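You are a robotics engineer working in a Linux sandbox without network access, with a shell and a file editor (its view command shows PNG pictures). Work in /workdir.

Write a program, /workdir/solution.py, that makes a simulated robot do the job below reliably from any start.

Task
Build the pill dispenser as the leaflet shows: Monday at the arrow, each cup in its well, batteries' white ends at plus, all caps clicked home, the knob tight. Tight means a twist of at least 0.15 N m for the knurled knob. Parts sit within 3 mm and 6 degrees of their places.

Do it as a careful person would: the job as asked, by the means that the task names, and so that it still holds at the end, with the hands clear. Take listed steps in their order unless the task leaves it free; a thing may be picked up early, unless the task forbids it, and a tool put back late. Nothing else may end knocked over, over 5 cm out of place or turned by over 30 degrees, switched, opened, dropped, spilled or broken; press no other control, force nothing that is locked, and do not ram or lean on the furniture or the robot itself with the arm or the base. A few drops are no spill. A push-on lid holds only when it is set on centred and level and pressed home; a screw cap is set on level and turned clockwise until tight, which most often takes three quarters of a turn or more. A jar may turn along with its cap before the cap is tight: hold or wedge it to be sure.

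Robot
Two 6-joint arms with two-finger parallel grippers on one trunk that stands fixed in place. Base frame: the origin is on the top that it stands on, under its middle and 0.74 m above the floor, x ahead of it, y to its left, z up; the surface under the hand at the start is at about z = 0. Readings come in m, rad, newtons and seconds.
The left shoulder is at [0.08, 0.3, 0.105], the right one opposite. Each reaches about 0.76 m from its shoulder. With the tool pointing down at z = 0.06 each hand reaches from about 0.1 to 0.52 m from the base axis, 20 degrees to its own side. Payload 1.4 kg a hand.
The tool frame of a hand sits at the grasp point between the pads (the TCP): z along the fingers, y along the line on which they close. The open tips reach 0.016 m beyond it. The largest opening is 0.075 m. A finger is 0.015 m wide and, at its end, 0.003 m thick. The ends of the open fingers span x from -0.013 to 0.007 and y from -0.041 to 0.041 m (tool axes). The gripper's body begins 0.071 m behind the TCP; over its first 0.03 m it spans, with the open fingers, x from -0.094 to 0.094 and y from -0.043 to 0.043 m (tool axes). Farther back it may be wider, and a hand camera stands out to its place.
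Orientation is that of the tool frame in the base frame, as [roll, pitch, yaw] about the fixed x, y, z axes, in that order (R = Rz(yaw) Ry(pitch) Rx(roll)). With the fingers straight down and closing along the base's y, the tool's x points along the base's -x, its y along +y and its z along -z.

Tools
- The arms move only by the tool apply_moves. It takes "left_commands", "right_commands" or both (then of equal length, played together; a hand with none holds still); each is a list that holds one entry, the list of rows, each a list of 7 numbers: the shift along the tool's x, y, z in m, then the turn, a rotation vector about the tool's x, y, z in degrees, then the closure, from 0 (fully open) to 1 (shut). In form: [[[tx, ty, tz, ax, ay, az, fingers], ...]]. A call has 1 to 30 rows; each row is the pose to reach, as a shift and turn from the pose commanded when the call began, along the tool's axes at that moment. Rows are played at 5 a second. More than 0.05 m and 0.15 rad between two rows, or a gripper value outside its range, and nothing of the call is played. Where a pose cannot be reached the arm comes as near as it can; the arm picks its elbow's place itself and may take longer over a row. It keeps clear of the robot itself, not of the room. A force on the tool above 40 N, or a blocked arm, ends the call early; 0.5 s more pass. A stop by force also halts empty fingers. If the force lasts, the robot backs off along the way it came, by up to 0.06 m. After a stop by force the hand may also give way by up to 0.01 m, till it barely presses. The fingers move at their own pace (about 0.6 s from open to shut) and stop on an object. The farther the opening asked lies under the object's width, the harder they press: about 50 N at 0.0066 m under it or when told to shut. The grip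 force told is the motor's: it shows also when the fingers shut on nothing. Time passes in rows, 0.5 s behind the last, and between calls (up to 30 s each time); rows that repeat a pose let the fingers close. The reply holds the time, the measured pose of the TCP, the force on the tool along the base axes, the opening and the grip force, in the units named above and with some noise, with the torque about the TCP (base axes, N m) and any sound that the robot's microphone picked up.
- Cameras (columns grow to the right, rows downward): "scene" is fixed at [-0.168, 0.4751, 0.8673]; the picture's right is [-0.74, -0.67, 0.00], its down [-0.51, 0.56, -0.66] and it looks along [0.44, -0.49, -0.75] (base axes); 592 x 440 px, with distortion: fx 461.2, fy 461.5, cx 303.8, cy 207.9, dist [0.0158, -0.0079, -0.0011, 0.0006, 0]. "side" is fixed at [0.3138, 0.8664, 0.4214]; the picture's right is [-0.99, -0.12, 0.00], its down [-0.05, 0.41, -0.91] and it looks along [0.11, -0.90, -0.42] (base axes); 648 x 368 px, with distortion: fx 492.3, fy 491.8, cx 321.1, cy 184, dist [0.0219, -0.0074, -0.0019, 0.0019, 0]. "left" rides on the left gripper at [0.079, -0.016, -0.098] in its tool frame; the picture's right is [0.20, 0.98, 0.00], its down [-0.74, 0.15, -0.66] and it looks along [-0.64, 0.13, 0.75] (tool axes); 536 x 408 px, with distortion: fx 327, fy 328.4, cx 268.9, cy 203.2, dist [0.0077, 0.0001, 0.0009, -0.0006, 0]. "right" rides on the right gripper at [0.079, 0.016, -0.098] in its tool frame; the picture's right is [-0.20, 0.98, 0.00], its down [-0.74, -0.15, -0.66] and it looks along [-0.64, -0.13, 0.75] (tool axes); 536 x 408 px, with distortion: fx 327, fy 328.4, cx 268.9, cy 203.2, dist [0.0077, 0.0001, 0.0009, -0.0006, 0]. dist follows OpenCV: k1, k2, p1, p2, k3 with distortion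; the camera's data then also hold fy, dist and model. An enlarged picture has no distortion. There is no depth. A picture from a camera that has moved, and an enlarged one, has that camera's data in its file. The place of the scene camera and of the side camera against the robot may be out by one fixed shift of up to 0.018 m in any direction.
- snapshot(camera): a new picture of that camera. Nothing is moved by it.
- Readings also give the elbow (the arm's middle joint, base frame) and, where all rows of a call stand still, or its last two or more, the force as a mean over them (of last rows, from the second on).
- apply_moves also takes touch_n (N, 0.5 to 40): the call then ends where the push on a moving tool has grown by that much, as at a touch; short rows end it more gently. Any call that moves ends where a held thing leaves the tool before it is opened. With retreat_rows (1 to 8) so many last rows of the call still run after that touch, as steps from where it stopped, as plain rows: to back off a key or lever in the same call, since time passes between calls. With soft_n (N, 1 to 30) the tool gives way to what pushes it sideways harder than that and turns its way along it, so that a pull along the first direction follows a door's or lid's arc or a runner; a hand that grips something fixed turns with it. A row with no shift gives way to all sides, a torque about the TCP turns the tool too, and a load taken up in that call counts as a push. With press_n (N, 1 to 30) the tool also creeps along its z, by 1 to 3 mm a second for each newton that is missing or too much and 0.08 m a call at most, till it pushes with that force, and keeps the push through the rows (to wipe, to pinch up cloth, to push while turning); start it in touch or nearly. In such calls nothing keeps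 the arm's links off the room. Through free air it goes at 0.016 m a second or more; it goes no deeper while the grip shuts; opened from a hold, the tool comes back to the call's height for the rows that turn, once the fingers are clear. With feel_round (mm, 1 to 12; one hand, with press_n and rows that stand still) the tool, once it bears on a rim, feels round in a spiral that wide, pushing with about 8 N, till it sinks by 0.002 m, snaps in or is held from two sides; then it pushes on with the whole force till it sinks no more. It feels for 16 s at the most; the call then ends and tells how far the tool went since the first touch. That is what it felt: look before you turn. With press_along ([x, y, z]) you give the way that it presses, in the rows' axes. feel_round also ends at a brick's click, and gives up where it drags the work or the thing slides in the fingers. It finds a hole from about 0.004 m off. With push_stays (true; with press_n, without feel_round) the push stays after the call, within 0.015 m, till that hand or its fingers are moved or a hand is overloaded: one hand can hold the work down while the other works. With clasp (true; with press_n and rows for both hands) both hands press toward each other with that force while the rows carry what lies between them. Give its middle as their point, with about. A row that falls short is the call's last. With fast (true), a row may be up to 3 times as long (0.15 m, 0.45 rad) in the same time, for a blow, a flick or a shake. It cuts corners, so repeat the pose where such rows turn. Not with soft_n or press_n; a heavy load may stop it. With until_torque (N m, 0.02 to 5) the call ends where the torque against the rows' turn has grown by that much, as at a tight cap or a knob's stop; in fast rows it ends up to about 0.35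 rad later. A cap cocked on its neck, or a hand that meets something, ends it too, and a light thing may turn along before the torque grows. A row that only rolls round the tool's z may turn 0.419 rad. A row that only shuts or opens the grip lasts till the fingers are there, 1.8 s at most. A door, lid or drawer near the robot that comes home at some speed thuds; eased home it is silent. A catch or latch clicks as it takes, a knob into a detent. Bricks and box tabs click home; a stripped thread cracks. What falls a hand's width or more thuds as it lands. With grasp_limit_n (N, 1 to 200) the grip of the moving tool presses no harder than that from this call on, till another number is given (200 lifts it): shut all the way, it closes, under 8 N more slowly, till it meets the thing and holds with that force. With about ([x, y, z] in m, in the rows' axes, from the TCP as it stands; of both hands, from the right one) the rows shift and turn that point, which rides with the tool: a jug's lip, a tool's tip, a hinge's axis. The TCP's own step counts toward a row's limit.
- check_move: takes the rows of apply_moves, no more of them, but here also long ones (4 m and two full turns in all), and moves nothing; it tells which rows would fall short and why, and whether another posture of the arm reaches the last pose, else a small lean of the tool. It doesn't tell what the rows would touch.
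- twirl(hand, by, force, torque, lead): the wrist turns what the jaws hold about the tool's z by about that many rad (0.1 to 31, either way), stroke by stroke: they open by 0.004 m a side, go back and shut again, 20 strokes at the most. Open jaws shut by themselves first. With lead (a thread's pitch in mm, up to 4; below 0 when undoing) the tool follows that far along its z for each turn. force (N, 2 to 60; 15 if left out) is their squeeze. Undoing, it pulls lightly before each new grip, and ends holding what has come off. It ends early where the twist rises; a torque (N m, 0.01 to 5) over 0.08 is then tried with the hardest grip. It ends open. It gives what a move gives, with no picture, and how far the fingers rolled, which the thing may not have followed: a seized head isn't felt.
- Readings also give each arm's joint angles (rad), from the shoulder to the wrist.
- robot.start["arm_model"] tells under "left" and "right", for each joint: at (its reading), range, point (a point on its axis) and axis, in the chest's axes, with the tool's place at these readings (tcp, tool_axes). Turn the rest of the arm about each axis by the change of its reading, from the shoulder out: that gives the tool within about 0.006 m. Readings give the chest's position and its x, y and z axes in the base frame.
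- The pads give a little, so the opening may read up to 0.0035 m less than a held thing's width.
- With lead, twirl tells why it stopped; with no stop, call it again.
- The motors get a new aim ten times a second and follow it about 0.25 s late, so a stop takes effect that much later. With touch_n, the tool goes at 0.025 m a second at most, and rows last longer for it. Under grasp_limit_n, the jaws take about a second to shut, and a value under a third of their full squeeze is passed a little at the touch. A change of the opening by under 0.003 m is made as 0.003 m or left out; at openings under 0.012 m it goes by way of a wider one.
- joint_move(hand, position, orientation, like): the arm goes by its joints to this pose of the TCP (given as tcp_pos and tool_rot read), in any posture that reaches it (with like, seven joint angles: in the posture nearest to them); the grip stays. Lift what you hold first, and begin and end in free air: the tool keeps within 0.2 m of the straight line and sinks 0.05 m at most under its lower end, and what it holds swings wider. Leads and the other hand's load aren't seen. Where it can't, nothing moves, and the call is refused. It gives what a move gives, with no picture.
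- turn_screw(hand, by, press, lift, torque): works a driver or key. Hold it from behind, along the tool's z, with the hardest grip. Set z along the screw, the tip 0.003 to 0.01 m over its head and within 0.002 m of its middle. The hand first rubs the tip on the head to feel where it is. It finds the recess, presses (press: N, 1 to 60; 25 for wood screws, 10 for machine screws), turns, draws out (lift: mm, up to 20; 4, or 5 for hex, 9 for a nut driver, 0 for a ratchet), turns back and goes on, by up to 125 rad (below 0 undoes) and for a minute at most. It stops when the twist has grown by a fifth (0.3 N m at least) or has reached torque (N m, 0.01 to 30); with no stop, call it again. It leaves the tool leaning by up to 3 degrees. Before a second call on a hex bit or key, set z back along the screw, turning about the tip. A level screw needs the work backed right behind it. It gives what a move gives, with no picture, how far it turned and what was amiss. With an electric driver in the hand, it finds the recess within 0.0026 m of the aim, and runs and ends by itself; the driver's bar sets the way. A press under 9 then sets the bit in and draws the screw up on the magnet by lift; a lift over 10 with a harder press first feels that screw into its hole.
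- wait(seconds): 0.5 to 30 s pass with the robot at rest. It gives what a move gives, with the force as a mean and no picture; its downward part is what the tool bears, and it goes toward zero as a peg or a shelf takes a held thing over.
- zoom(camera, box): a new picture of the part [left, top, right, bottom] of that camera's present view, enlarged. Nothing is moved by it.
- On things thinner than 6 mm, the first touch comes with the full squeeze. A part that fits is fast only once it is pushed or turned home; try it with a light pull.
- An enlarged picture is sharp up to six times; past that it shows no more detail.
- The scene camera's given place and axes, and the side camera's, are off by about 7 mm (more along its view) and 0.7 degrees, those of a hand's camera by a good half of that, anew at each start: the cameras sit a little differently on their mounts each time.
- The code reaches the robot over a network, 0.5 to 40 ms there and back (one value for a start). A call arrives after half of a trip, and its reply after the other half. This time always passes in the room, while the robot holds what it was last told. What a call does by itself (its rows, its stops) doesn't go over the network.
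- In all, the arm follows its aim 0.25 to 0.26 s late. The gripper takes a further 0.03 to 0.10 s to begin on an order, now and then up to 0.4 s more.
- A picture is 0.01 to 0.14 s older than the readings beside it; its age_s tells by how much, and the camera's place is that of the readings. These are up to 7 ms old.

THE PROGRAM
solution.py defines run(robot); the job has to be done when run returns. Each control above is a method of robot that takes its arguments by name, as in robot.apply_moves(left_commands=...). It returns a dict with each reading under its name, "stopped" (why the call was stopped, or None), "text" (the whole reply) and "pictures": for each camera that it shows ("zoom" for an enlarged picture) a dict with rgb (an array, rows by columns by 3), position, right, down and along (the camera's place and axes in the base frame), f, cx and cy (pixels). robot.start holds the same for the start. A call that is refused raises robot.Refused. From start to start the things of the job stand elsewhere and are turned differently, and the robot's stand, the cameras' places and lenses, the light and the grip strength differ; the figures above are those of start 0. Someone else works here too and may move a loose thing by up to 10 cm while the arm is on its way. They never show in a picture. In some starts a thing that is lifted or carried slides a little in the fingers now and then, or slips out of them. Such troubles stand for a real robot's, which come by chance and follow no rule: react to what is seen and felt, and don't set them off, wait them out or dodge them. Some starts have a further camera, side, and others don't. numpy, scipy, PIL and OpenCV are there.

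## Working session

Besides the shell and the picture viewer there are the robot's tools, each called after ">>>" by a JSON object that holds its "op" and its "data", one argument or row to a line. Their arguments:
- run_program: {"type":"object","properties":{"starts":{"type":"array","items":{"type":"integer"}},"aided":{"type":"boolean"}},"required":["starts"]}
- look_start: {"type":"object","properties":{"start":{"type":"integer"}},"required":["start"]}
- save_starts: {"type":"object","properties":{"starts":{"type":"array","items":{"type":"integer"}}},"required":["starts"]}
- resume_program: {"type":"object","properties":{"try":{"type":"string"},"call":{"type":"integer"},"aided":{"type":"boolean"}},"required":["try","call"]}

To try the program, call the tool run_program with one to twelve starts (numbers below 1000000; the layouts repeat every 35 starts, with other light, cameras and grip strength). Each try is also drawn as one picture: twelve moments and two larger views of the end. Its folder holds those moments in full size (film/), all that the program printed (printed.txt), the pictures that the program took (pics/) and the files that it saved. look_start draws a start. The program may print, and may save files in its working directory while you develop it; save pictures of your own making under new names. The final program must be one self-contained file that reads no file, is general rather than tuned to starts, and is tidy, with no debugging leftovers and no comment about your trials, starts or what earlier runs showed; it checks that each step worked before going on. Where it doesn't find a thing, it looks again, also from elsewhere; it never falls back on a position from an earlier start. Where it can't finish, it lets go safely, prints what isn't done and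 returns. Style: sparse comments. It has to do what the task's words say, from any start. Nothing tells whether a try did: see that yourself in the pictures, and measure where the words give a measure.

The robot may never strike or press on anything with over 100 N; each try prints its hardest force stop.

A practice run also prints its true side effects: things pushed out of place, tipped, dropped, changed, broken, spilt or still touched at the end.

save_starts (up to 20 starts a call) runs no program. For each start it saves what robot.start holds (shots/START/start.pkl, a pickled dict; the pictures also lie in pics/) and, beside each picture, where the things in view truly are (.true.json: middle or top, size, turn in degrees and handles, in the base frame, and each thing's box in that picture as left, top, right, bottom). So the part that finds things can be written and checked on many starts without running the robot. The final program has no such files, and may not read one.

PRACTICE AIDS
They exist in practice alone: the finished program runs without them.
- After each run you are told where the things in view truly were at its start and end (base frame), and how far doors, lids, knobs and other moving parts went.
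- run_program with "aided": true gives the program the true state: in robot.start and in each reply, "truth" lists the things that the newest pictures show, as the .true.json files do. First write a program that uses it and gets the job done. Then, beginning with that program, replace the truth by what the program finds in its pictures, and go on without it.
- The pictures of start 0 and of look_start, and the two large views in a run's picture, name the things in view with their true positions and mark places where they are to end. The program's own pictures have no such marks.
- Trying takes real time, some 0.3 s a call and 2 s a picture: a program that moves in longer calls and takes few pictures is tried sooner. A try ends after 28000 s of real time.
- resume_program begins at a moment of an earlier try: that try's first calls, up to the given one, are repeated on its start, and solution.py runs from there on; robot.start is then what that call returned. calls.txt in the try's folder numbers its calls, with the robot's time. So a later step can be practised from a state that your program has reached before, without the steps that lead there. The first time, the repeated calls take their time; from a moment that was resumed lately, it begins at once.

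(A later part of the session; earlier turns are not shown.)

```bash
cd /workdir; cat src/30_parts.py; cat dev/hooks.py dev/trace.py dev/x9.py dev/why.sh dev/build.sh
```

```text
# ---------------------------------------------------------------- the parts (mm, from the middle of each one's foot)

WOOD, WHITE, GREY, DARK, BLACK = (170, 115, 62), (235, 232, 222), (78, 78, 80), (50, 46, 44), (0, 0, 0)
RED, GREEN, BLUE, ORANGE = (220, 45, 38), (52, 110, 64), (40, 92, 113), (214, 89, 12)
SILVER, STEEL, STONE, PILLS = (205, 205, 200), (118, 110, 100), (145, 140, 133), (215, 200, 185)
DAYS = {'Monday': (225, 56, 38), 'Tuesday': (228, 133, 35), 'Wednesday': (205, 168, 22), 'Thursday': (75, 180, 65),
        'Friday': (45, 156, 144), 'Saturday': (40, 68, 150), 'Sunday': (150, 70, 163)}
WELLS = {day: rz(2 * np.pi * k / 7)[:2, 0] * -56.1 for k, day in enumerate(DAYS)}
DECK = 28
STAND = 12 * MM


def base_model():
    top = lambda height: (DECK, DECK + height)
    solids = [disc(92, (0, DECK), WHITE, fillet=3, edges='s'),
              box((-172, 0), (-77.8, 77.8), (0, DECK), WHITE, fillet=3, edges='s'),
              box((-161, -111), (9.6, 62.4), top(2.1), DARK, edges='sf'),
              box((-165.4, -148.6), (-64.9, -15.1), top(0.2), (180, 188, 140)),
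              Solid(top(0.2), RED, [(-106.5, -9), (-117.9, 1.7), (-117.9, -19.7)]),
              box((-125.7, -117.9), (-12.7, -5.3), top(0.2), RED),
              disc(10.3, top(6.1), GREY, at=(-122, -50), edges='sf'),
              disc(2.7, top(12.9), WHITE, at=(-122, -50), fillet=2, edges='s'),
              disc(19.9, top(1.4), (120, 118, 115), edges='sf'),
              block((0, 0), (13.8, 13.8), top(19.2), GREY, edges='sf'),
              disc(4, (DECK, 85), (205, 195, 175), edges=''),
              disc(4, (85, 99.5), GREY, fillet=1, edges='s')]
    solids += [block((-136, y), (50, 2.5), top(14.5), GREY, edges='sf') for y in (8.4, 63.6)]
    solids += [block((-95.1, y), (11.7, 5.7), top(7.1), GREY, edges='sf') for y in (-13.8, 13.8)]
    solids += [block((x, y), (2.8, 5.5), top(9.1), (110, 105, 102), edges='s')
               for x in (-159.6, -141.4, -130.6, -112.4) for y in (17, 55)]
    return solids


def wheel_model():
    solids = [disc(80, (0, 4.2), WHITE, edges='s'), disc(15.2, (4.2, 30), WHITE, edges='s'),
              block((0, 0), (14.8, 14.8), (29.9, 30.05), DARK, edges='sf')]
    return solids + [disc(18.7, (4.2, 13.2), DAYS[day], bore=16.6, at=at, edges='sf') for day, at in WELLS.items()]


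def window_and_tab():
    solids = [box((-99.5, -86.5), (-9.5, 9.5), (0, 6.2), RED, edges='sf')]
    for s in (-19.65, 19.65):
        solids += [block((-55.8, s), (41.6, 2.3), (44.5, 48.3), WHITE, edges='s'),
                   block((-55.8 + s, 0), (2.3, 37), (44.5, 48.3), WHITE, edges='s')]
    return solids


def cover_model():
    return [disc(87, (41.3, 44.8), SILVER, bore=85.3, fillet=0.6, edges='sf'),
            disc(87, (0, 3.7), SILVER, bore=85.3, fillet=0.6, edges='sf'),
            disc(14.7, (42, 58), WHITE, fillet=0.4, edges='sc'), disc(4.7, (57.9, 58.05), (120, 110, 100), edges='sf'),
            disc(86.5, (0, 44.5), None, edges=''), *window_and_tab()]


def finger_model(gap):
    """The faces of the fingers that the hand's camera sees, in the tool frame."""
    solids, inner = [], gap / MM / 2
    back = ry(-2.6 * DEG) @ np.array([[0, 0, 1], [1, 0, 0], [0, 1, 0]])
    for s in (1, -1):
        solids.append(Solid(sorted((-s * inner, -s * (inner + 1))), BLACK, [(5.1, 16), (-5, 16), (-35.4, -25), (7.3, -25)],
                            R=rx(np.pi / 2), edges='sf'))
        for (z0, t0), (z1, t1) in (((0, 3.2), (-27.7, 7.2)), ((-27.7, 7.2), (-56, 17.7))):
            outline = [(s * inner, z0), (s * inner, z1), (s * (inner + t1), z1), (s * (inner + t0), z0)][::s]
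            solids.append(Solid((-1, 0), BLACK, outline, at=(5.1, 0, 16), R=back, edges='sf'))
    return solids


LEAFLET = [Solid((-213.4, 213.4), WHITE, [(0, 2.7), (190, 0), (156, 264)], R=rx(np.pi / 2), edges='sf')]
BENCH = LEAFLET + [box((205, 400), (-900, 1500), (0, 900), None), box((-520, 400), (-900, -550), (0, 900), None),
                   box((-180, 0), (503, 660), (0, 45), None), disc(58, (0, 40), None, at=(-270, 575)),
                   box((-350, 0), (645, 1500), (0, 70), None), box((-10, 400), (645, 1500), (0, 300), None)]
MOUNTINGS = [disc(62, (0, 70), None, at=(-10, 0)), disc(32, (0, 900), None, at=(-10, 0))]
MOUNTINGS += [solid for y in (-300, 300) for solid in (block((60, y), (76, 204), (0, 4), None),
                                                       disc(48, (0, 145), None, at=(60, y)))]


class Part:
    """A thing of the job, with how it is gripped and where it belongs.

    width, tip, squeeze: the grip's width, the fingertips' height on the part and the grip's force.
    ways: the number of yaws that the grip may have (0: any); turns: the same for the part in its seat.
    seat: its place on its host; entry: how far above that it first meets the host;
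    proud: how far above it the part may come to rest before it is pushed or screwed home.
    patch: the colour, radius and middle of a round patch by which it is spotted; mottle: how uneven that colour is.
    """

    def __init__(self, name, solids, patch, width=0.0, tip=0.0, squeeze=25.0, ways=0, turns=0, host=None, seat=(0, 0, 0),
                 entry=0.0, proud=0.0, snaps=False, mottle=None):
        self.name, self.solids, self.host, self.snaps, self.mottle = name, solids, host, snaps, mottle
        self.patch = patch[0], patch[1] * MM, np.multiply(patch[2], MM)
        self.width, self.tip, self.squeeze, self.ways, self.turns = width * MM, tip * MM, squeeze, ways, turns
        self.seat, self.entry, self.proud = shift(*np.multiply(seat, MM)), entry * MM, proud * MM
        self.corners = np.concatenate([apply(solid.T, solid.corners) for solid in solids])
        self.radius, self.height = norm(self.corners[:, :2]).max(), self.corners[:, 2].max()
        self.balls = self.filling()
        self.place = None  # its pose on the table, or on its host once it is home
        self.home = False
        self.carrier = None  # the stand that it lies on

    @property
    def pose(self):
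        if self.carrier:
            return None if self.carrier.place is None else self.carrier.place @ shift(z=STAND)
        if self.home:
            return None if self.host.pose is None else self.host.pose @ self.place
        return self.place

    def on(self, *parts):
        """Whether it is one of these, or built onto one."""
        return self in parts or self.carrier in parts or self.home and self.host.on(*parts)

    def filling(self):
        """Balls (x, y, z, radius) that fill the part, for keeping it clear of things."""
        sides = ConvexHull(self.corners[:, :2]).equations
        r = min(max(self.height / 2, 5 * MM), 14 * MM)
        a = np.arange(-8, 9) * 1.3 * r
        balls = vector(*np.meshgrid(a, a, np.unique([r, max(self.height - r, r)])), r).reshape(-1, 4)
        return balls[(balls[:, :2] @ sides[:, :2].T + sides[:, 2]).max(1) < -0.3 * r]

    def hull(self, T, margin):
        return apply(T, np.concatenate([self.corners + step for step in np.r_[EYE, -EYE] * margin]))


def washer_stand():
    solids = [block((0, 0), (40.6, 40.6), (0, 3.7), DARK, edges='sf'), disc(7.5, (3.7, 12), DARK, edges='')]
    return Part('washer stand', solids, (DARK, 23, (0, 0, 4)), turns=4)


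def leaflet_steps():
    """The base and the parts in the leaflet's order."""
    base = Part('base', base_model(), (WHITE, 100, (-30, 0, DECK)), turns=1)
    lying = dict(R=rx(np.pi / 2), at=(0, 0, 7), fillet=0.4, edges='sf')
    cell = [disc(7, (-25, 8.7), BLUE, **lying), disc(7, (8.7, 23.8), WHITE, **lying)]
    lens = [disc(14.5, (0, 14), ORANGE, edges='sf'), Dome((14, 24.5), ORANGE, radius=14.3)]
    hatch = [block((0, 0), (56.4, 64), (0, 20.5), STONE, fillet=0.3, edges='sfc')]
    parts = [Part('battery', cell, (BLUE, 12, (0, 8, 8)), 14, 2, 30, ways=2, turns=1, host=base, seat=(x, 36, DECK + 2.1),
                  entry=12.4, proud=5, snaps=True, mottle=0.3) for x in (-121.5, -150.5)]
    wheel = Part('cup wheel', wheel_model(), (WHITE, 80, (0, 0, 6)), 30.4, 12, 30, turns=1, host=base,
                 seat=(0, 0, DECK + 1.4), entry=17.8)
    parts += [Part('alarm lens', lens, (ORANGE, 16, (0, 0, 12)), 29, 3.5, host=base, seat=(-122, -50, DECK), entry=7,
                   proud=1, snaps=True, mottle=0.24),
              Part('battery hatch', hatch, (STONE, 36, (0, 0, 14)), 56.4, 6, ways=2, turns=2, host=base,
                   seat=(-136, 36, DECK), entry=16, proud=3, snaps=True), wheel]
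    for day in ('Wednesday', 'Tuesday', 'Monday', 'Sunday', 'Saturday', 'Friday', 'Thursday'):
        cup = [disc(15, (23, 32), DAYS[day], fillet=0.7, edges='sf'), disc(15, (0, 23), PILLS, fillet=1.5, edges='sf')]
        parts.append(Part(day + ' cup', cup, (DAYS[day], 16, (0, 0, 29)), 30, 16, 14, host=wheel, seat=(*WELLS[day], 4.2),
                          entry=9, mottle=0.11 if day == 'Wednesday' else 0.38))
    cover = Part('cover', cover_model(), (WHITE, 16, (0, 0, 54)), 29.4, 46.5, 35, turns=1, host=base, seat=(0, 0, DECK),
                 entry=29.5)
    lid = [block((0, 0), (42, 42), (6, 8.8), GREEN, fillet=0.4, edges='sc'), block((0, 0), (36, 36), (0, 6), GREEN, edges=''),
           block((0, 0), (13.4, 13.4), (8.8, 23), GREEN, fillet=1, edges='s')]
    parts += [cover,
              Part('washer', [disc(13, (0, 2), STEEL, bore=4.5, edges='sf')], (STEEL, 13, (0, 0, 2)), 26, -3, 14, host=base,
                   seat=(0, 0, DECK + 58), entry=13.5, proud=3),
              Part('knob', [disc(16.3, (0, 19.5), GREEN, fillet=1, edges='sf')], (GREEN, 18, (0, 0, 12)), 34, 5, host=base,
                   seat=(0, 0, DECK + 60), entry=11.5, proud=7, mottle=0.28),
              Part('window lid', lid, (GREEN, 24, (0, 0, 10)), 13.4, 11, 30, ways=4, turns=4, host=cover,
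                   seat=(-55.8, 0, 42.3), entry=6, proud=3, snaps=True, mottle=0.2)]
    return base, parts




# ================= DEV HOOKS
import pickle, time, os, sys, traceback
np.set_printoptions(precision=2, suppress=True, linewidth=200)
exec(open('/workdir/dev/truthmap.py').read())


class Spy:
    def __init__(s, robot):
        s.robot, s.start, s.Refused, s.n, s.truth, s.last, s.texts = robot, robot.start, robot.Refused, 0, robot.start.get('truth', []), robot.start, []
    def __getattr__(s, name):
        f = getattr(s.robot, name)
        def call(**k):
            s.n += 1
            r = f(**k)
            if r.get('truth') and r.get('pictures'): s.truth = r['truth']
            if 't' in r: s.last = r
            extra = [l for l in r['text'].split('\n') if not any(l.startswith(p) for p in ('t:', 'left_', 'right_', 'chest', 'pictur', 'Pictur')) and 'joints allow' not in l]
            if name not in ('zoom', 'snapshot') and any(e.strip() for e in extra): log('   [%d %s] %s' % (s.n, name, ' | '.join(e for e in extra if e.strip())[:400]))
            return r
        return call

LOG = open('log.txt', 'w')
def log(*a):
    print(*a, file=LOG, flush=True)

def true_of(job, part):
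    c = [truth_pose(t) for p, t in truth_parts(job, job.robot.truth) if p.name == part.name]
    held = [a for a in job.arms if a.load is part]
    at = held[0].pose @ held[0].grip if held else part.pose
    return min(c, key=lambda T: norm(T[:3, 3] - at[:3, 3])) if c else None

def fmt(step): return '[%5.1f %5.1f %5.1f | %4.1f %4.1f %5.1f]' % (*(step[:3] / MM), *(step[3:] / DEG))

def draw(view, fits):
    im = view.rgb[:, :, ::-1].copy()
    cs, _ = cv2.findContours(view.hidden, cv2.RETR_LIST, cv2.CHAIN_APPROX_SIMPLE); cv2.drawContours(im, cs, -1, (255, 128, 0), 1)
    for f in fits:
        for e in f.edges:
            if e.view is not view: continue
            for p, k in zip(view.pixel(apply(f.T, e.local)), e.misses(f.T, 1.5)[1]):
                cv2.circle(im, tuple(np.round(p * 16).astype(int)), 16, (0, 255, 0) if k > 0.4 else (255, 0, 255), -1, cv2.LINE_AA, 4)
    return im

def dump(job, name):
    st = dict(n=job.robot.n, sightings=job.sightings, marks=job.marks, bench=job.bench, room=[(s.__dict__) for s in job.room], cams=job.fixed_cameras, stand=job.stand.place, off_stand=job.washer.carrier is None,
              parts=[(p.place, p.home) for p in [job.base] + job.parts],
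              arms=[{k: (job.parts.index(v) if isinstance(v, Part) else v) for k, v in a.__dict__.items() if k not in ('robot', 'finger_views')} for a in job.arms])
    pickle.dump(st, open('state_%s.pkl' % name, 'wb')); log('== state', name, 'call', job.robot.n, 't %.0f' % job.robot.last['t'])

def undump(job, path):
    st = pickle.load(open(path, 'rb')); job.bench = st['bench']; job.sightings, job.marks = st['sightings'], st['marks']; job.robot.n = st['n']
    job.fixed_cameras = st.get('cams', {'scene': (592, 440)}); job.room = []; job.stand.place = st['stand']
    for d in st['room']:
        s = Solid.__new__(Solid); s.__dict__.update(d); job.room.append(s)
    for p, (a, b) in zip([job.base] + job.parts, st['parts']): p.place, p.home = a, b
    if job.washer.home or st.get('off_stand'): job.washer.carrier = None
    for a, d in zip(job.arms, st['arms']):
        a.__dict__.update(d); a.load = None if a.load is None else job.parts[a.load]

def stub_survey(job):
    set_truth(job, job.robot.truth)
    v = View(job.robot.start['pictures']['scene'])
    job.bench = flat(0.53, slide(v, LEAFLET, [flat(0.53, job.base.pose[1, 3])], 0.1)[0][1][1, 3])

T0 = time.time(); FITS = []
def force(job, arm): return np.array(job.robot.last[arm.hand + '_force'])
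def wrap_method(cls, name, after=None, before=None):
    f = getattr(cls, name)
    def g(self, *a, **k):
        if before: before(self, *a, **k)
        r = f(self, *a, **k)
        if after: after(self, r, *a, **k)
        return r
    setattr(cls, name, g)

def snap(job, views, fit, tag):
    for v, k in zip(views, 'abcdefgh'): cv2.imwrite('fit_%03d%s_%s.jpg' % (job.robot.n, k, tag.replace(' ', '')), draw(v, [fit]))

def true_step(job, part):
    a, b = true_of(job, part), true_of(job, part.host)
    return None if a is None or b is None else inv(b) @ a

def true_rel(job, part):
    a, b = true_of(job, part), true_of(job, part.host)
    return '' if a is None or b is None else 'TRUE ' + fmt(between(part.seat, inv(b) @ a))

def pack(v): return dict(pic={**v.picture, 'rgb': cv2.imencode('.jpg', v.rgb, [cv2.IMWRITE_JPEG_QUALITY, 96])[1]}, T=v.T, hand=v.hand, hidden=np.packbits(v.hidden))
def record(job, kind, arm, views, part, args, fit):
    with open('fits.pkl', 'ab') as f:
        pickle.dump(dict(kind=kind, n=job.robot.n, views=[pack(v) for v in views], part=([job.base] + job.parts).index(part) if part in [job.base] + job.parts else part.name, args=args, T=fit.T, score=fit.score, bench=job.bench, stand=job.stand.place, off_stand=job.washer.carrier is None, rel=None if part.host is None and arm.load is None else true_step(job, arm.load or part),
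                         places=[(p.place, p.home) for p in [job.base] + job.parts], load=None if arm.load is None else job.parts.index(arm.load), grip=arm.grip), f)

def t_refit(job, fit, arm, views, part, guess, *a):
    log('  %d refit %s %.2f n %d' % (job.robot.n, part.name, fit.score, fit.count), fmt(between(guess, fit.T))); snap(job, views, fit, part.name)
    record(job, 'refit', arm, views, part, (guess,) + a, fit)
def t_grip(job, fit, arm, view, mm, *a):
    log('  %d grip%s %.2f n %d' % (job.robot.n, ' loose' * (mm > 1), fit.score, fit.count), fmt(between(arm.grip, inv(view.hand) @ fit.T)), 'gap %.1f' % (arm.gap / MM)); snap(job, [view], fit, 'held' + 'loose' * (mm > 1))
    if mm < 1: record(job, 'grip', arm, [view], arm.load, (mm,) + a, fit)
wrap_method(Watcher, 'refit', t_refit); wrap_method(Watcher, 'refit_grip', t_grip)
wrap_method(Planner, 'next_move', lambda job, r, part: log('##', part.name, job.arms[r[0][0]].hand, 'tilt %.0f' % (TILTS[r[0][2]] / DEG), 'final', r[2], 'call', job.robot.n, 't %.0f real %.0f cpu %.0f' % (job.robot.last['t'], time.time() - T0, time.process_time())))
wrap_method(Handler, 'grasp', lambda job, r, arm, part: log('  took: gap %.1f' % (arm.gap / MM), 'grip vs plan', fmt(between(inv(grasps(part)[arm.choice[1:]]), arm.grip))))
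wrap_method(Job, 'sight_seat', lambda job, r, arm, *a: log('    seen rel', fmt(between(np.eye(4), inv(r) @ arm.pose @ arm.grip)), true_rel(job, arm.load)))
wrap_method(Handler, 'lower', lambda job, r, arm, T, h, free=False: log('  %d lower %s' % (job.robot.n, r), 'to %.1f' % (h[-1] / MM), fmt(between(T, arm.pose)), force(job, arm)))
_push = Arm.push
def push(arm, F):
    p = arm.pose; _push(arm, F); log('  push', F, fmt(between(p, arm.pose)))
Arm.push = push

def note_trouble(self, e): log('!!', repr(e), '>'.join(x.name for x in traceback.extract_tb(e.__traceback__)), 'call', self.robot.n)
Job.note_trouble = note_trouble
_follow = Arm.follow
def follow(arm, poses, **k):
    _follow(arm, poses, **k)
    if 'until_torque' in k: log('  stroke', arm.robot.n, len(poses), fmt(between(poses[-1], arm.pose)), (arm.aim - arm.q)[5] / DEG, arm.robot.last[arm.hand + '_torque'], arm.cut_short)
Arm.follow = follow

def run(robot):
    robot = Spy(robot); job = Job(robot)
    try:
        if RESUME: undump(job, RESUME); [a.take(robot.start) for a in job.arms]
        else: job.survey(); report(job); dump(job, 'survey')
        for k, part in enumerate(job.parts):
            if part.home or k not in WHICH: continue
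            arm, seat = job.persist(job.fit_in, part)
            if part is job.knob: job.persist(job.tighten, part)
            views = [arm.view(part.hull(seat, 0.02))]
            fit = job.refit(arm, views, part, seat, 1.5, 2 if part.turns else 0.01, 1.5)
            log('  done', true_rel(job, part)); dump(job, str(k))
        for arm in job.arms: job.rest(arm)
    except Exception: log(traceback.format_exc()); print('CRASH')
RESUME = None; WHICH = range(16)

def report(job):
    log('bench', job.bench[:2, 3] / MM, yaw_of(job.bench) / DEG, 'views', len(job.album), 'misfit', job.misfit.max(), len(job.marks))
    tr = truth_parts(job, job.robot.start.get('truth', []))
    for p in [job.base] + job.parts:
        c = [truth_pose(t) for q, t in tr if q.name == p.name]
        log('  ', p.name, None if p.pose is None else fmt(min((between(T, p.pose) for T in c), key=lambda d: norm(d[:3]))) if c else p.pose[:2, 3])
#!/bin/bash
# usage: why.sh RUNPREFIX
for d in /workdir/runs/$1_*; do echo "=== $(basename $d) $(grep -c '^== state' $d/log.txt) states"; grep "^!!" $d/log.txt | sed 's/persist>//; s/fit_in>//; s/ call [0-9]*//; s/>g>/>/g' | uniq -c | cut -c1-170; grep -A30 "^Traceback" $d/log.txt | grep -v "^ *\^\|^$" | tail -1 | cut -c1-150; done
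#!/bin/bash
cd /workdir; (for f in src/*.py; do cat $f; done; for f in "$@"; do cat dev/$f.py; done) > solution.py; python -c "compile(open('/workdir/solution.py').read(),'s','exec')"
python /workdir/dev/names.py
```

```bash
cd /workdir; cat src/10_geom.py src/20_solids.py src/40_vision.py
```

```text
"""Builds the weekly pill dispenser in the order of its leaflet.

Every part has a small solid model. The hand cameras fit these models to the edges in their pictures, so that a held
part is steered against its seat as one camera sees both, whatever the error of the arm's own readings.
"""
import copy
import itertools
from functools import partial

import cv2
import numpy as np
from scipy.optimize import least_squares, linear_sum_assignment
from scipy.sparse.csgraph import shortest_path
from scipy.spatial import ConvexHull
from scipy.spatial.transform import Rotation

MM, DEG = 0.001, np.pi / 180
EYE = np.eye(3)
UP = np.array([0.0, 0.0, 1.0])


class Trouble(Exception):
    """A step did not go as meant."""


class NoWay(Trouble):
    """The arm can't get there."""


class Lost(Trouble):
    """A part is not where it was."""

    def __init__(self, part):
        super().__init__(f'the {part.name} is not where it was')
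        self.part = part


# ---------------------------------------------------------------- geometry (on single poses or stacks of them)

def about_axis(axis, angle):
    R, i, j = np.zeros(np.shape(angle) + (3, 3)), (axis + 1) % 3, (axis + 2) % 3
    R[..., axis, axis] = 1
    R[..., i, i] = R[..., j, j] = np.cos(angle)
    R[..., j, i], R[..., i, j] = np.sin(angle), -np.sin(angle)
    return R


rx, ry, rz = (partial(about_axis, axis) for axis in range(3))


def vector(*parts):
    return np.stack(np.broadcast_arrays(*parts), -1).astype(float)


def frame(R=EYE, p=(0, 0, 0)):
    T = np.zeros(np.broadcast_shapes(np.shape(R)[:-2], np.shape(p)[:-1]) + (4, 4))
    T[..., :3, :3], T[..., :3, 3], T[..., 3, 3] = R, p, 1
    return T


def shift(x=0.0, y=0.0, z=0.0):
    return frame(EYE, vector(x, y, z))


def flat(x, y, yaw=0.0, z=0.0):
    return frame(rz(yaw), vector(x, y, z))


def inv(T):
    R = T[..., :3, :3].swapaxes(-1, -2)
    return frame(R, -(R @ T[..., :3, 3:])[..., 0])


def apply(T, points):
    stacked = T.ndim > 2 and np.ndim(points) > 1
    return points @ T[..., :3, :3].swapaxes(-1, -2) + (T[..., None, :3, 3] if stacked else T[..., :3, 3])


def norm(v):
    return np.sqrt(np.square(v).sum(-1))


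def unit(v):
    return v / np.maximum(norm(v), 1e-12)[..., None]


def wrap(angle, period=2 * np.pi):
    return (angle + period / 2) % period - period / 2


def yaw_of(T):
    return np.arctan2(T[..., 1, 0] - T[..., 0, 1], T[..., 0, 0] + T[..., 1, 1])


def lean_of(T):
    return np.arccos(np.clip(T[..., 2, 2], -1, 1))


def levelled(T, z=0.0):
    return flat(T[0, 3], T[1, 3], yaw_of(T), z)


def nudged(T, step):
    """T after a shift step[:3] and a turn step[3:] about its origin, both in the outer axes."""
    return frame(Rotation.from_rotvec(step[..., 3:]).as_matrix() @ T[..., :3, :3], T[..., :3, 3] + step[..., :3])


def between(A, B):
    """The step that nudges A onto B."""
    turn = Rotation.from_matrix(B[..., :3, :3] @ A[..., :3, :3].swapaxes(-1, -2)).as_rotvec()
    return np.concatenate([B[..., :3, 3] - A[..., :3, 3], turn], -1)


def leeway(T, pivot, mm, degrees):
    """The covariance of a pose T that may shift along, and turn about, the axes of `pivot` by so much."""
    R, lever = pivot[:3, :3], np.cross(EYE, pivot[:3, 3] - T[:3, 3])
    modes = np.block([[R, lever @ R], [0 * R, R]]) * np.r_[np.multiply(mm, MM), np.multiply(degrees, DEG)]
    return modes @ modes.T


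# ---------------------------------------------------------------- solids

class Solid:
    """A convex prism, a cylinder or a tube along the z of its own frame, sized in mm. Without a colour it is clear."""

    def __init__(self, z, colour, outline=None, radius=0.0, bore=0.0, at=(0, 0), R=EYE, fillet=0.0, edges='sfc'):
        self.z = np.array(z, float) * MM
        self.colour = None if colour is None else np.array(colour, float)
        self.radius, self.bore, self.fillet = radius * MM, bore * MM, fillet * MM
        self.T = frame(R, np.r_[at, 0][:3] * MM)
        self.edges = edges  # which to look for: s silhouettes, f the foot's rim, c creases
        self.outline = None if outline is None else np.array(outline, float) * MM
        if outline is not None:
            self.sides = np.roll(self.outline, -1, 0) - self.outline
            self.normals = np.c_[unit(self.sides)[:, ::-1] * [1, -1], np.zeros(len(outline))]
            self.offsets = (self.normals[:, :2] * self.outline).sum(1)
        ring = self.radius * rz(np.arange(16) * np.pi / 8)[:, :2, 0] if outline is None else self.outline
        self.corners = np.concatenate([np.c_[ring, np.full(len(ring), height)] for height in self.z])
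        self.reach = norm(ring).max()

    def distance(self, points):
        if self.outline is None:
            out = norm(points[..., :2])
            aside = np.maximum(out - self.radius, self.bore - out) if self.bore else out - self.radius
        else:
            aside = (points @ self.normals.T - self.offsets).max(-1)
        above = np.maximum(points[..., 2] - self.z[1], self.z[0] - points[..., 2])
        return np.where((aside > 0) & (above > 0), np.hypot(aside, above), np.maximum(aside, above))

    def hit(self, eye, rays):
        """Where rays enter the solid (inf if never), and whether they enter by an end face."""
        with np.errstate(divide='ignore', invalid='ignore'):
            a, b = (self.z[:, None] - eye[2]) / rays[:, 2]
            face, leave = np.minimum(a, b), np.maximum(a, b)
            if self.outline is None:
                near, far = self.crossing(eye, rays, self.radius)
            else:
                slope = rays @ self.normals.T
                t = (self.offsets - self.normals @ eye) / slope
                near, far = np.where(slope < 0, t, -np.inf).max(1), np.where(slope >= 0, t, np.inf).min(1)
            enter = np.maximum(face, near)
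            if self.bore:
                near, exit_ = self.crossing(eye, rays, self.bore)
                enter = np.where((near < enter) & (enter < exit_), exit_, enter)
            return np.where((enter < np.minimum(leave, far)) & (enter > 0), enter, np.inf), enter == face

    @staticmethod
    def crossing(eye, rays, radius):
        a, b = (rays[:, :2] ** 2).sum(1), rays[:, :2] @ eye[:2]
        root = np.sqrt(b * b - a * (eye[:2] @ eye[:2] - radius ** 2))
        return (-b - root) / a, (-b + root) / a

    def rims(self, eye, spacing):
        """Points on the edges that face the eye: as if sharp, as rounded, and their directions."""
        pieces = []

        def add(points, along, one, other):
            pieces.append(np.stack(np.broadcast_arrays(points, along, one, other)))

        def line(a, b, one, other):
            n = int(norm(b - a) / spacing + 0.6)
            add(a + (np.arange(n)[:, None] + 0.5) / max(n, 1) * (b - a), unit(b - a), one, other)

        if self.outline is None:
            for radius, sign in ((self.radius, 1), (self.bore, -1)):
                n = max(int(2 * np.pi * radius / spacing), 8) if radius else 0
                a = (np.arange(n) + 0.3) * 2 * np.pi / max(n, 1)
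                out = np.c_[np.cos(a), np.sin(a), 0 * a]
                for z, end in zip(self.z, (-UP, UP)):
                    add(out * radius + UP * z, np.cross(UP, out), end, out * sign)
        else:
            for k, (corner, side) in enumerate(zip(self.outline, self.sides)):
                for z, end in zip(self.z, (-UP, UP)):
                    line(np.r_[corner, z], np.r_[corner + side, z], end, self.normals[k])
                line(np.r_[corner, self.z[0]], np.r_[corner, self.z[1]], self.normals[k - 1], self.normals[k])
        sharp, along, one, other = np.concatenate(pieces, 1)
        facing = ((eye - sharp) * one).sum(1) > 0, ((eye - sharp) * other).sum(1) > 0
        crease = facing[0] & facing[1]
        wanted = np.where(one[:, 2] < 0, 'f' in self.edges, 's' in self.edges)
        keep = (facing[0] != facing[1]) & wanted | crease & ('c' in self.edges) & (along[:, 2] == 0)
        outward = unit(np.cross(along, eye - sharp))
        outward *= np.sign((outward * (one + other)).sum(1))[:, None]
        outward[crease] = unit(one + other)[crease]
        found = [np.stack([sharp, sharp + self.fillet * (outward - one - other), along])[:, keep]]
        if self.outline is None and 's' in self.edges and norm(eye[:2]) > self.radius:
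            pieces.clear()
            for sign in (-1, 1):
                a = np.arctan2(eye[1], eye[0]) + sign * np.arccos(self.radius / norm(eye[:2]))
                foot = self.radius * np.array([np.cos(a), np.sin(a), 0])
                line(foot + UP * (self.z[0] + self.fillet), foot + UP * (self.z[1] - self.fillet), UP, UP)
            found.append(np.concatenate(pieces, 1)[[0, 0, 1]])
        return np.concatenate(found, 1)


class Dome(Solid):
    """The upper half of an ellipsoid that stands on z[0]."""

    def to_ball(self, eye):
        scale = np.array([self.radius, self.radius, np.ptp(self.z)])
        return (eye - UP * self.z[0]) / scale, scale

    def hit(self, eye, rays):
        eye, scale = self.to_ball(eye)
        a, b = ((rays / scale) ** 2).sum(1), rays / scale @ eye
        with np.errstate(invalid='ignore'):
            enter = (-b - np.sqrt(b * b - a * (eye @ eye - 1))) / a
            return np.where(enter > 0, enter, np.inf), enter < 0

    def rims(self, eye, spacing):
        eye, scale = self.to_ball(eye)
        across = unit(np.cross(eye, [0.6, 0.8, 0.0]))
        a = np.arange(0, 2 * np.pi, spacing / self.radius)[:, None]
        out = np.cos(a) * across + np.sin(a) * np.cross(unit(eye), across)
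        points = (eye / (eye @ eye) + out * np.sqrt(max(1 - 1 / (eye @ eye), 0))) * scale + UP * self.z[0]
        return np.stack([points, points, unit(np.cross(eye, out) * scale)])[:, points[:, 2] > self.z[0]]


def box(x, y, z, colour, **more):
    a, b = (x[1] - x[0]) / 2, (y[1] - y[0]) / 2
    return Solid(z, colour, [(-a, -b), (a, -b), (a, b), (-a, b)], at=(np.mean(x), np.mean(y)), **more)


def block(at, size, z, colour, **more):
    return box(at[0] + np.array([-0.5, 0.5]) * size[0], at[1] + np.array([-0.5, 0.5]) * size[1], z, colour, **more)


def disc(radius, z, colour, **more):
    return Solid(z, colour, radius=radius, **more)


def placed(solids, T):
    copies = [copy.copy(solid) for solid in solids]
    for solid in copies:
        solid.T = T @ solid.T
    return copies


def distance_to(solids, points, limit):
    """How far each point is from the nearest solid, up to a limit."""
    shape, points = points.shape[:-1], points.reshape(-1, 3)
    least = np.full(len(points), float(limit))
    x, y, z = np.ascontiguousarray(points.T)
    for solid in solids:
        corners = apply(solid.T, solid.corners)
        low, high = corners.min(0) - limit, corners.max(0) + limit
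        near = np.flatnonzero((z < high[2]) & (y > low[1]) & (y < high[1]) & (x > low[0]) & (x < high[0]))
        if len(near):
            least[near] = np.minimum(least[near], solid.distance((points[near] - solid.T[:3, 3]) @ solid.T[:3, :3]))
    return least.reshape(shape)


# ---------------------------------------------------------------- fitting models to pictures

TONES = np.array([[0.2, 0.2, 0.2], [0.71, -0.71, 0.0], [0.41, 0.41, -0.82]])


def tones(rgb):
    """Log colour, with brightness played down so that shadows matter little."""
    return (np.log(np.asarray(rgb, np.float32) + 22) @ TONES.T).astype(np.float32)


class Camera:
    """A pinhole camera at the pose T."""

    def __init__(self, picture, T):
        self.f, self.centre, self.T = picture['f'], np.array([picture['cx'], picture['cy']]), T
        self.size = np.array(picture['rgb'].shape[1::-1])

    @property
    def eye(self):
        return self.T[:3, 3]

    def depth(self, points):
        return (points - self.eye) @ self.T[:3, 2]

    def pixel(self, points):
        c = (points - self.eye) @ self.T[:3, :3]
        return self.f * c[..., :2] / np.maximum(c[..., 2:], 1e-3) + self.centre

    def rays(self, pixels):
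        xy = (pixels - self.centre) / self.f
        return np.concatenate([xy, np.ones_like(xy[..., :1])], -1) @ self.T[:3, :3].T

    def ground(self, pixels, z=0.0):
        rays = self.rays(pixels)
        return self.eye + rays * ((z - self.eye[2]) / np.minimum(rays[..., 2], -1e-3))[..., None]


def camera_of(picture):
    return frame(np.c_[picture['right'], picture['down'], picture['along']], picture['position'])


class View(Camera):
    """An undistorted picture; `hidden` marks what the robot itself covers in it."""

    def __init__(self, picture, T=None):
        super().__init__(picture, camera_of(picture) if T is None else T)
        self.picture, self.rgb = picture, picture['rgb']
        self.tones = cv2.GaussianBlur(tones(self.rgb), (0, 0), 0.7)
        self.hidden = np.zeros(self.rgb.shape[:2], np.uint8)

    def hide(self, points, margin):
        hull = cv2.convexHull(np.clip(self.pixel(points), -9000, 9000).round().astype(np.int32))
        cv2.fillConvexPoly(self.hidden, hull, 1)
        cv2.polylines(self.hidden, [np.r_[hull, hull[:1]]], True, 1,
                      int(2 * margin * self.f / max(self.depth(points).max(), 0.1)) + 1)

    def shows(self, pixels, border=3):
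        inside = ((pixels >= border) & (pixels <= self.size - 1 - border)).all(-1)
        at = np.clip(pixels, 0, self.size - 1).astype(int)
        return inside & (self.hidden[at[..., 1], at[..., 0]] == 0)

    def sample(self, image, pixels):
        pixels = np.asarray(pixels, np.float32)
        return cv2.remap(image, pixels[..., 0], pixels[..., 1], cv2.INTER_LINEAR, borderMode=cv2.BORDER_REPLICATE)


def cast(scene, eye, rays):
    """Depth, number of the solid and shaded colour that each ray meets first."""
    depth, which = np.full(len(rays), np.inf), np.full(len(rays), -1)
    colour = np.tile(np.array(WOOD, float), (len(rays), 1))
    heading = unit(rays)
    for k, solid in enumerate(scene):
        T = solid.T
        middle = T[:3, 3] + T[:3, 2] * solid.z.mean() - eye
        bound = solid.reach ** 2 + np.ptp(solid.z) ** 2 / 4
        near = np.flatnonzero(middle @ middle - (heading @ middle) ** 2 < bound)
        if len(near) and solid.colour is not None:
            t, end = solid.hit((eye - T[:3, 3]) @ T[:3, :3], rays[near] @ T[:3, :3])
            first = t < depth[near]
            near, upright = near[first], abs(T[2, 2]) > 0.7
            depth[near], which[near] = t[first], k
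            colour[near] = solid.colour * np.where(end[first] == upright, 1.0, 0.62)[:, None]
    return depth, which, colour


class Edges:
    """The visible edge points of a model at a pose, each with the colour step expected across it."""

    def __init__(self, view, solids, T, around=(), spacing=6.0, border=3):
        scene = placed(solids, T)
        pieces, owner = [np.zeros((3, 0, 3))], []
        for k, solid in enumerate(scene):
            S = solid.T
            distance = view.depth(S[:3, 3] + S[:3, 2] * solid.z.mean())
            if solid.edges and distance > 0.03:
                rims = solid.rims(apply(inv(S), view.eye), spacing * distance / view.f) @ S[:3, :3].T
                rims[:2] += S[:3, 3]
                pieces.append(rims)
                owner += [k] * rims.shape[1]
        sharp, points, along = np.concatenate(pieces, 1)
        pixels = view.pixel(points)
        index = np.flatnonzero(view.shows(pixels, border) & (view.depth(points) > 0.03))
        sharp, owner, pixels = sharp[index], np.array(owner, int)[index], pixels[index]
        normals = unit(view.pixel(points[index] + along[index] * 1e-4) - pixels)[:, ::-1] * [1, -1]
        distance = view.depth(sharp)
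        aside = normals * (0.2 * MM * view.f / distance)[:, None]
        rays = view.rays(np.r_[view.pixel(sharp) + aside, view.pixel(sharp) - aside])
        depth, which, colour = (np.stack(np.split(a, 2)) for a in cast(scene + list(around), view.eye, rays))
        step = tones(colour[0]) - tones(colour[1])
        curve = np.sqrt(0.5 * MM * np.array([solid.radius for solid in solids]))[owner]
        free = depth > distance - 1.5 * MM - curve * (which == owner)
        keep = (which == owner).any(0) & free.all(0) & (norm(step) > 0.12)
        self.index, self.owner, self.pixels, self.normals = index[keep], owner[keep], pixels[keep], normals[keep]
        self.local = apply(inv(T), points[self.index])
        self.contrast, self.tint = norm(step[keep]), unit(step[keep])
        self.view = view

    def __len__(self):
        return len(self.index)

    def measure(self, reach):
        """Offsets (px) and strengths (0 to 1) of the likeliest edges along each normal."""
        view, steps = self.view, np.arange(-reach - 2, reach + 3)
        line = self.pixels[:, None] + steps[None, :, None] * self.normals[:, None]
        along = self.normals[:, None, ::-1] * [1.5, -1.5]
        profile = sum(view.sample(view.tones, line + k * along) for k in (-1.5, -0.5, 0.5, 1.5)) / 4
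        change = profile[:, 2:] - profile[:, :-2]
        size = norm(change)
        agree = np.clip((change * self.tint[:, None]).sum(2) / (size + 1e-6), 0, 1)[:, 1:-1]
        before, here, after = size[:, :-2], size[:, 1:-1], size[:, 2:]
        peak = (here > before) & (here >= after) & view.shows(line[:, 2:-2], 1)
        light = 1 - 22 * np.exp(-profile[:, 2:-2, 0] / 0.6)
        clear = (here / (0.13 * self.contrast[:, None] * light ** 2 + 0.04)) ** 4
        strength = clear / (1 + clear) * (0.15 + 0.85 * agree ** 1.5) * peak
        offset = steps[2:-2] + np.clip(0.5 * (before - after) / np.minimum(before - 2 * here + after, -1e-6), -1, 1)
        best = np.argsort(-strength, 1)[:, :4]
        self.offsets, self.strengths = np.take_along_axis(offset, best, 1), np.take_along_axis(strength, best, 1)

    def misses(self, T, blur):
        """At pose T: how far the picture's edges lie off (px), how much each counts, and the slopes by a step of T."""
        view, points = self.view, apply(T, self.local)
        moved = ((view.pixel(points) - self.pixels) * self.normals).sum(1)
        off = self.offsets - moved[:, None]
        weight = self.strengths * np.exp(-0.5 * (off / blur) ** 2)
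        total = weight.sum(1)
        c = (points - view.eye) @ view.T[:3, :3]
        slope = np.c_[self.normals, -(self.normals * c[:, :2]).sum(1) / c[:, 2]] * view.f / c[:, 2:] @ view.T[:3, :3].T
        return ((weight * off).sum(1) / (total + 1e-9), np.minimum(total, 1),
                np.c_[slope, np.cross(points - T[:3, 3], slope)])


class Fit:
    """A model's pose as fitted to one or more views; `doubt` is the covariance of the guess."""

    def __init__(self, views, solids, guess, doubt, around=(), reach=8, start=None):
        prior = np.linalg.inv(doubt)
        T = guess if start is None else start
        self.T, self.score, self.count, self.doubt, self.edges = T, 0.0, 0, doubt, []
        for blurs in ((reach * 0.7, reach * 0.5, reach * 0.35, reach * 0.25), (2.0, 1.6, 1.2, 1.0, 0.9, 0.9)):
            edges = [e for e in (Edges(view, solids, T, around) for view in views) if len(e)]
            if sum(map(len, edges)) < 6:
                return
            for e in edges:
                e.measure(int(np.ceil(blurs[0] * 1.5)) + 1)
            for blur in blurs:
                for _ in range(2):
                    miss, weight, slope = map(np.concatenate, zip(*(e.misses(T, max(blur, 1.0)) for e in edges)))
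                    scaled = slope.T * weight / (4 + blur ** 2)
                    info = scaled @ slope + prior
                    T = nudged(T, np.linalg.solve(info, scaled @ miss + prior @ between(T, guess)))
        self.T, self.doubt, self.edges = T, np.linalg.inv(info), edges
        self.weight = np.concatenate([e.misses(T, 1.5)[1] for e in edges])
        self.owner = np.concatenate([e.owner for e in edges])
        self.score, self.count = self.weight.mean(), len(self.weight)

    def seen(self, view):
        """The score in one of the views alone."""
        return max((e.misses(self.T, 1.5)[1].mean() for e in self.edges if e.view is view), default=0.0)


def slide(view, solids, poses, reach, around=(), keep=1):
    """Slides each pose across the picture by up to `reach` (m); returns the best as (score, pose)."""
    middle = poses[0][:3, 3] + poses[0][:3, 2] * solids[0].z[1]
    scale = view.f / max(view.depth(middle), 0.05)
    shrink = int(np.clip(max(scale * 1.2 * MM, scale * reach / 36), 1, 8) + 0.5)
    n = int(np.ceil(scale * reach / shrink))
    height, width = view.size[::-1] // shrink
    small = cv2.resize(view.tones[:height * shrink, :width * shrink], (width, height), interpolation=cv2.INTER_AREA)
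    small = cv2.GaussianBlur(small, (0, 0), 0.8)
    rise = np.concatenate([cv2.Sobel(small, -1, 1, 0, scale=0.25), cv2.Sobel(small, -1, 0, 1, scale=0.25)], 2)
    rise[view.hidden[:height * shrink:shrink, :width * shrink:shrink] > 0] = 0
    rise = np.pad(rise, ((n + 1, n + 1), (n + 1, n + 1), (0, 0)))
    busy = 1 / (np.sqrt((rise ** 2).sum(2)) + 1e-4)
    far = np.hypot(*np.mgrid[-n:n + 1, -n:n + 1]) / (n + 1)
    results = []
    for T in poses:
        edges = Edges(view, solids, T, around, spacing=max(4.0, 2.5 * shrink))
        if len(edges) < 6:
            continue
        chosen = np.unique(np.linspace(0, len(edges) - 1, 160).astype(int))
        votes = np.zeros((2 * n + 1, 2 * n + 1), np.float32)
        filters = (edges.normals[:, :, None] * edges.tint[:, None]).reshape(-1, 6).astype(np.float32)
        for k in chosen:
            u, v = np.round((edges.pixels[k] + 0.5) / shrink + 0.5).astype(int)
            window = np.s_[v:v + 2 * n + 1, u:u + 2 * n + 1]
            along = np.maximum(rise[window] @ filters[k], 0)
            votes += np.minimum(along / (0.3 * edges.contrast[k]), 1) * (along * busy[window]) ** 2
        votes *= (1 - 0.15 * far ** 2) / len(chosen)
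        v, u = np.unravel_index(votes.argmax(), votes.shape)
        centre = apply(T, edges.local).mean(0)
        target = view.ground(view.pixel(centre) + (np.array([u, v]) - n) * shrink, centre[2])
        results.append((float(votes.max()), shift(*(target - centre)) @ T))
    return sorted(results, key=lambda r: -r[0])[:keep]


def likeness(view, points, colour):
    """How near the picture's colour at these points is to that colour, from 0 to 1."""
    off = (view.sample(view.tones, view.pixel(points)) - tones(colour)) * [0.5, 1, 1]
    return np.exp(-(off ** 2).sum(-1) / 0.3 ** 2)


def colour_match(view, part, T):
    """How well the hue and the mottle of a part's patch are borne out, from 0 to 1."""
    colour, radius, middle = part.patch
    points = apply(T, middle + rz(np.arange(60) * 2.4)[:, :, 0] * np.linspace(0.1, 0.7, 60)[:, None] * radius)
    seen, wanted = view.sample(view.tones, view.pixel(points)[None])[0, :, 1:] @ [1, 1j], tones(colour)[1:] @ [1, 1j]
    if part.mottle is None:
        return np.exp(-(max(abs(seen - wanted).mean() - 0.17, 0) / 0.15) ** 2) if part.radius < 0.06 else 1.0
    strongest = seen[np.argsort(-abs(seen - 0.2 - 0.4j))[:24]].mean()
    uneven = max(abs(seen.std() / abs(strongest) - part.mottle) - 0.06, 0)
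    return np.exp(-(np.angle(strongest / wanted) / (16 * DEG)) ** 2 - (uneven / 0.15) ** 2)


def patches(view, patch, count):
    """The places over the table where the picture shows a patch of that colour and size, the likeliest first."""
    colour, radius, middle = patch
    step = radius / 4
    grid = vector(*np.meshgrid(np.arange(-0.08, 0.72, step), np.arange(-0.96, 0.96, step)), middle[2])
    away = view.eye - grid
    seen = view.shows(view.pixel(grid)) & (view.depth(grid) > 0.05) & (away[..., 2] > 0.45 * norm(away))
    like, ring = likeness(view, grid, colour) * seen, np.hypot(*np.mgrid[-7:8, -7:8])
    inner, outer = (cv2.filter2D(like, -1, mask / mask.sum()) for mask in (ring <= 3.7, abs(ring - 6.2) < 1))
    contrast = inner - outer
    peak = (contrast > 0.12) & (contrast == cv2.dilate(contrast, np.ones((9, 9))))
    return grid[peak][np.argsort(-contrast[peak])[:count]]
```

```bash
cd /workdir; dev/why.sh 024; for s in 0 5; do echo ==== $s; grep -n -B12 -m1 "^!!" runs/024_start$s/log.txt | cut -c1-260; done
```

```text
=== 024_start0 11 states
      1 !! Trouble('something is in the way') fetch>grasp>approach
      6 !! Trouble('stopped on the way') fetch>grasp>travel
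<run_path>.Trouble: stopped on the way
=== 024_start1 3 states
      6 !! Trouble('something is in the way') fetch>grasp>approach
<run_path>.Trouble: something is in the way
=== 024_start13 7 states
      1 !! Lost('the battery hatch is not where it was') fetch>grasp>sight_part
      1 !! Trouble('something is in the way') insert>approach
      5 !! Trouble('something is in the way') fetch>grasp>approach
      1 !! Trouble('stopped on the way') fetch>grasp>travel
<run_path>.Trouble: stopped on the way
=== 024_start15 4 states
      1 !! Trouble('something is in the way') fetch>grasp>approach
      5 !! Trouble('missed the battery hatch') fetch>grasp>shut
<run_path>.Trouble: missed the battery hatch
=== 024_start16 17 states
      5 !! Lost('the Thursday cup is not where it was') fetch>grasp>sight_part
      1 !! Lost('the washer stand is not where it was') fetch>grasp>sight_part
=== 024_start2 6 states
      1 !! Trouble('something is in the way') insert>approach
      6 !! Trouble('something is in the way') fetch>grasp>approach
<run_path>.Trouble: something is in the way
=== 024_start20 17 states
      3 !! NoWay('out of reach') fetch>grasp>approach>lower>glide>follow>follow
      1 !! Lost('the Friday cup is not where it was') fetch>grasp>sight_part
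      1 !! Trouble('something is in the way') insert>approach
=== 024_start5 7 states
      1 !! Lost('the battery is not where it was') fetch>grasp>sight_part
      1 !! Lost('the cup wheel is not where it was') fetch>grasp>sight_part
      6 !! Trouble('stopped on the way') fetch>grasp>travel
<run_path>.Trouble: stopped on the way
=== 024_start6 3 states
      1 !! Trouble('something is in the way') fetch>grasp>approach
      5 !! Trouble('stopped on the way') fetch>grasp>travel
<run_path>.Trouble: stopped on the way
=== 024_start8 14 states
      1 !! Lost('the Sunday cup is not where it was') fetch>grasp>sight_part
      1 !! Lost('the Thursday cup is not where it was') fetch>grasp>sight_part
      1 !! NoWay('out of reach') fetch>grasp>approach>lower>glide>follow>follow
<run_path>.NoWay: out of reach
==== 0
11-   Sunday cup [  0.9  -1.6   0.0 |  0.0  0.0  17.0]
12-   Saturday cup [ -2.4   1.2   0.0 |  0.0  0.0 -78.0]
13-   Friday cup [  2.7  -5.0   0.0 |  0.0  0.0  29.0]
14-   Thursday cup [  1.6  -1.2   0.0 |  0.0  0.0  76.0]
15-   cover [ -2.1  -2.8   0.0 | -0.0 -0.0 -172.0]
16-   washer [  1.9  -1.4   0.0 |  0.0  0.0  89.0]
17-   knob [0.46 0.32]
18-   window lid [  1.8  -3.0   0.0 |  0.0  0.0  89.1]
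19-== state survey call 54 t 175
20-## battery left tilt -20 final False call 54 t 175 real 362 cpu 71
21-  57 refit battery 0.83 n 112 [  3.9   1.6  -1.4 |  0.0  0.0  -0.7]
22-  61 lower False to 16.0 [  1.2  -1.1  28.4 |  0.1 -0.7  -0.0] [4.4 0.9 1.1]
23:!! Trouble('something is in the way') persist>fit_in>fetch>g>grasp>approach call 61
==== 5
38-  86 grip loose 0.71 n 34 [ -0.6   0.1  -0.2 |  0.0  0.4   0.1] gap 13.1
39-  86 refit base 0.79 n 805 [ -0.1   0.4  -0.5 |  0.1 -0.0   0.0]
40-    seen rel [  0.1   0.9   4.0 | -0.3  0.0  -0.3] TRUE [  0.8  -0.4   3.9 |  0.0  0.0   0.0]
41-   [87 apply_moves] heard: snap
42-  push 12 [ -0.0  -0.5  -4.2 | -0.1  0.2   0.0]
43-  92 refit battery 0.63 n 104 [ -0.9  -0.7   0.2 |  0.0  0.0   0.0]
44-  done TRUE [ -0.2  -0.3  -0.1 |  0.0  0.0   0.0]
45-== state 0 call 92 t 196
46-## battery right tilt 6 final True call 92 t 196 real 389 cpu 51
47-  94 refit battery 0.78 n 122 [ -1.5   0.6   3.8 |  0.0  0.1  -0.3]
48-  99 lower True to 16.0 [ -0.0  -0.2  16.4 |  0.0 -0.0   0.0] [3.4 4.4 0.5]
49-  100 refit battery 0.41 n 294 [  0.1   0.2   0.0 |  0.0  0.1   0.2]
50:!! Lost('the battery is not where it was') persist>fit_in>fetch>g>grasp>sight_part call 100
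```

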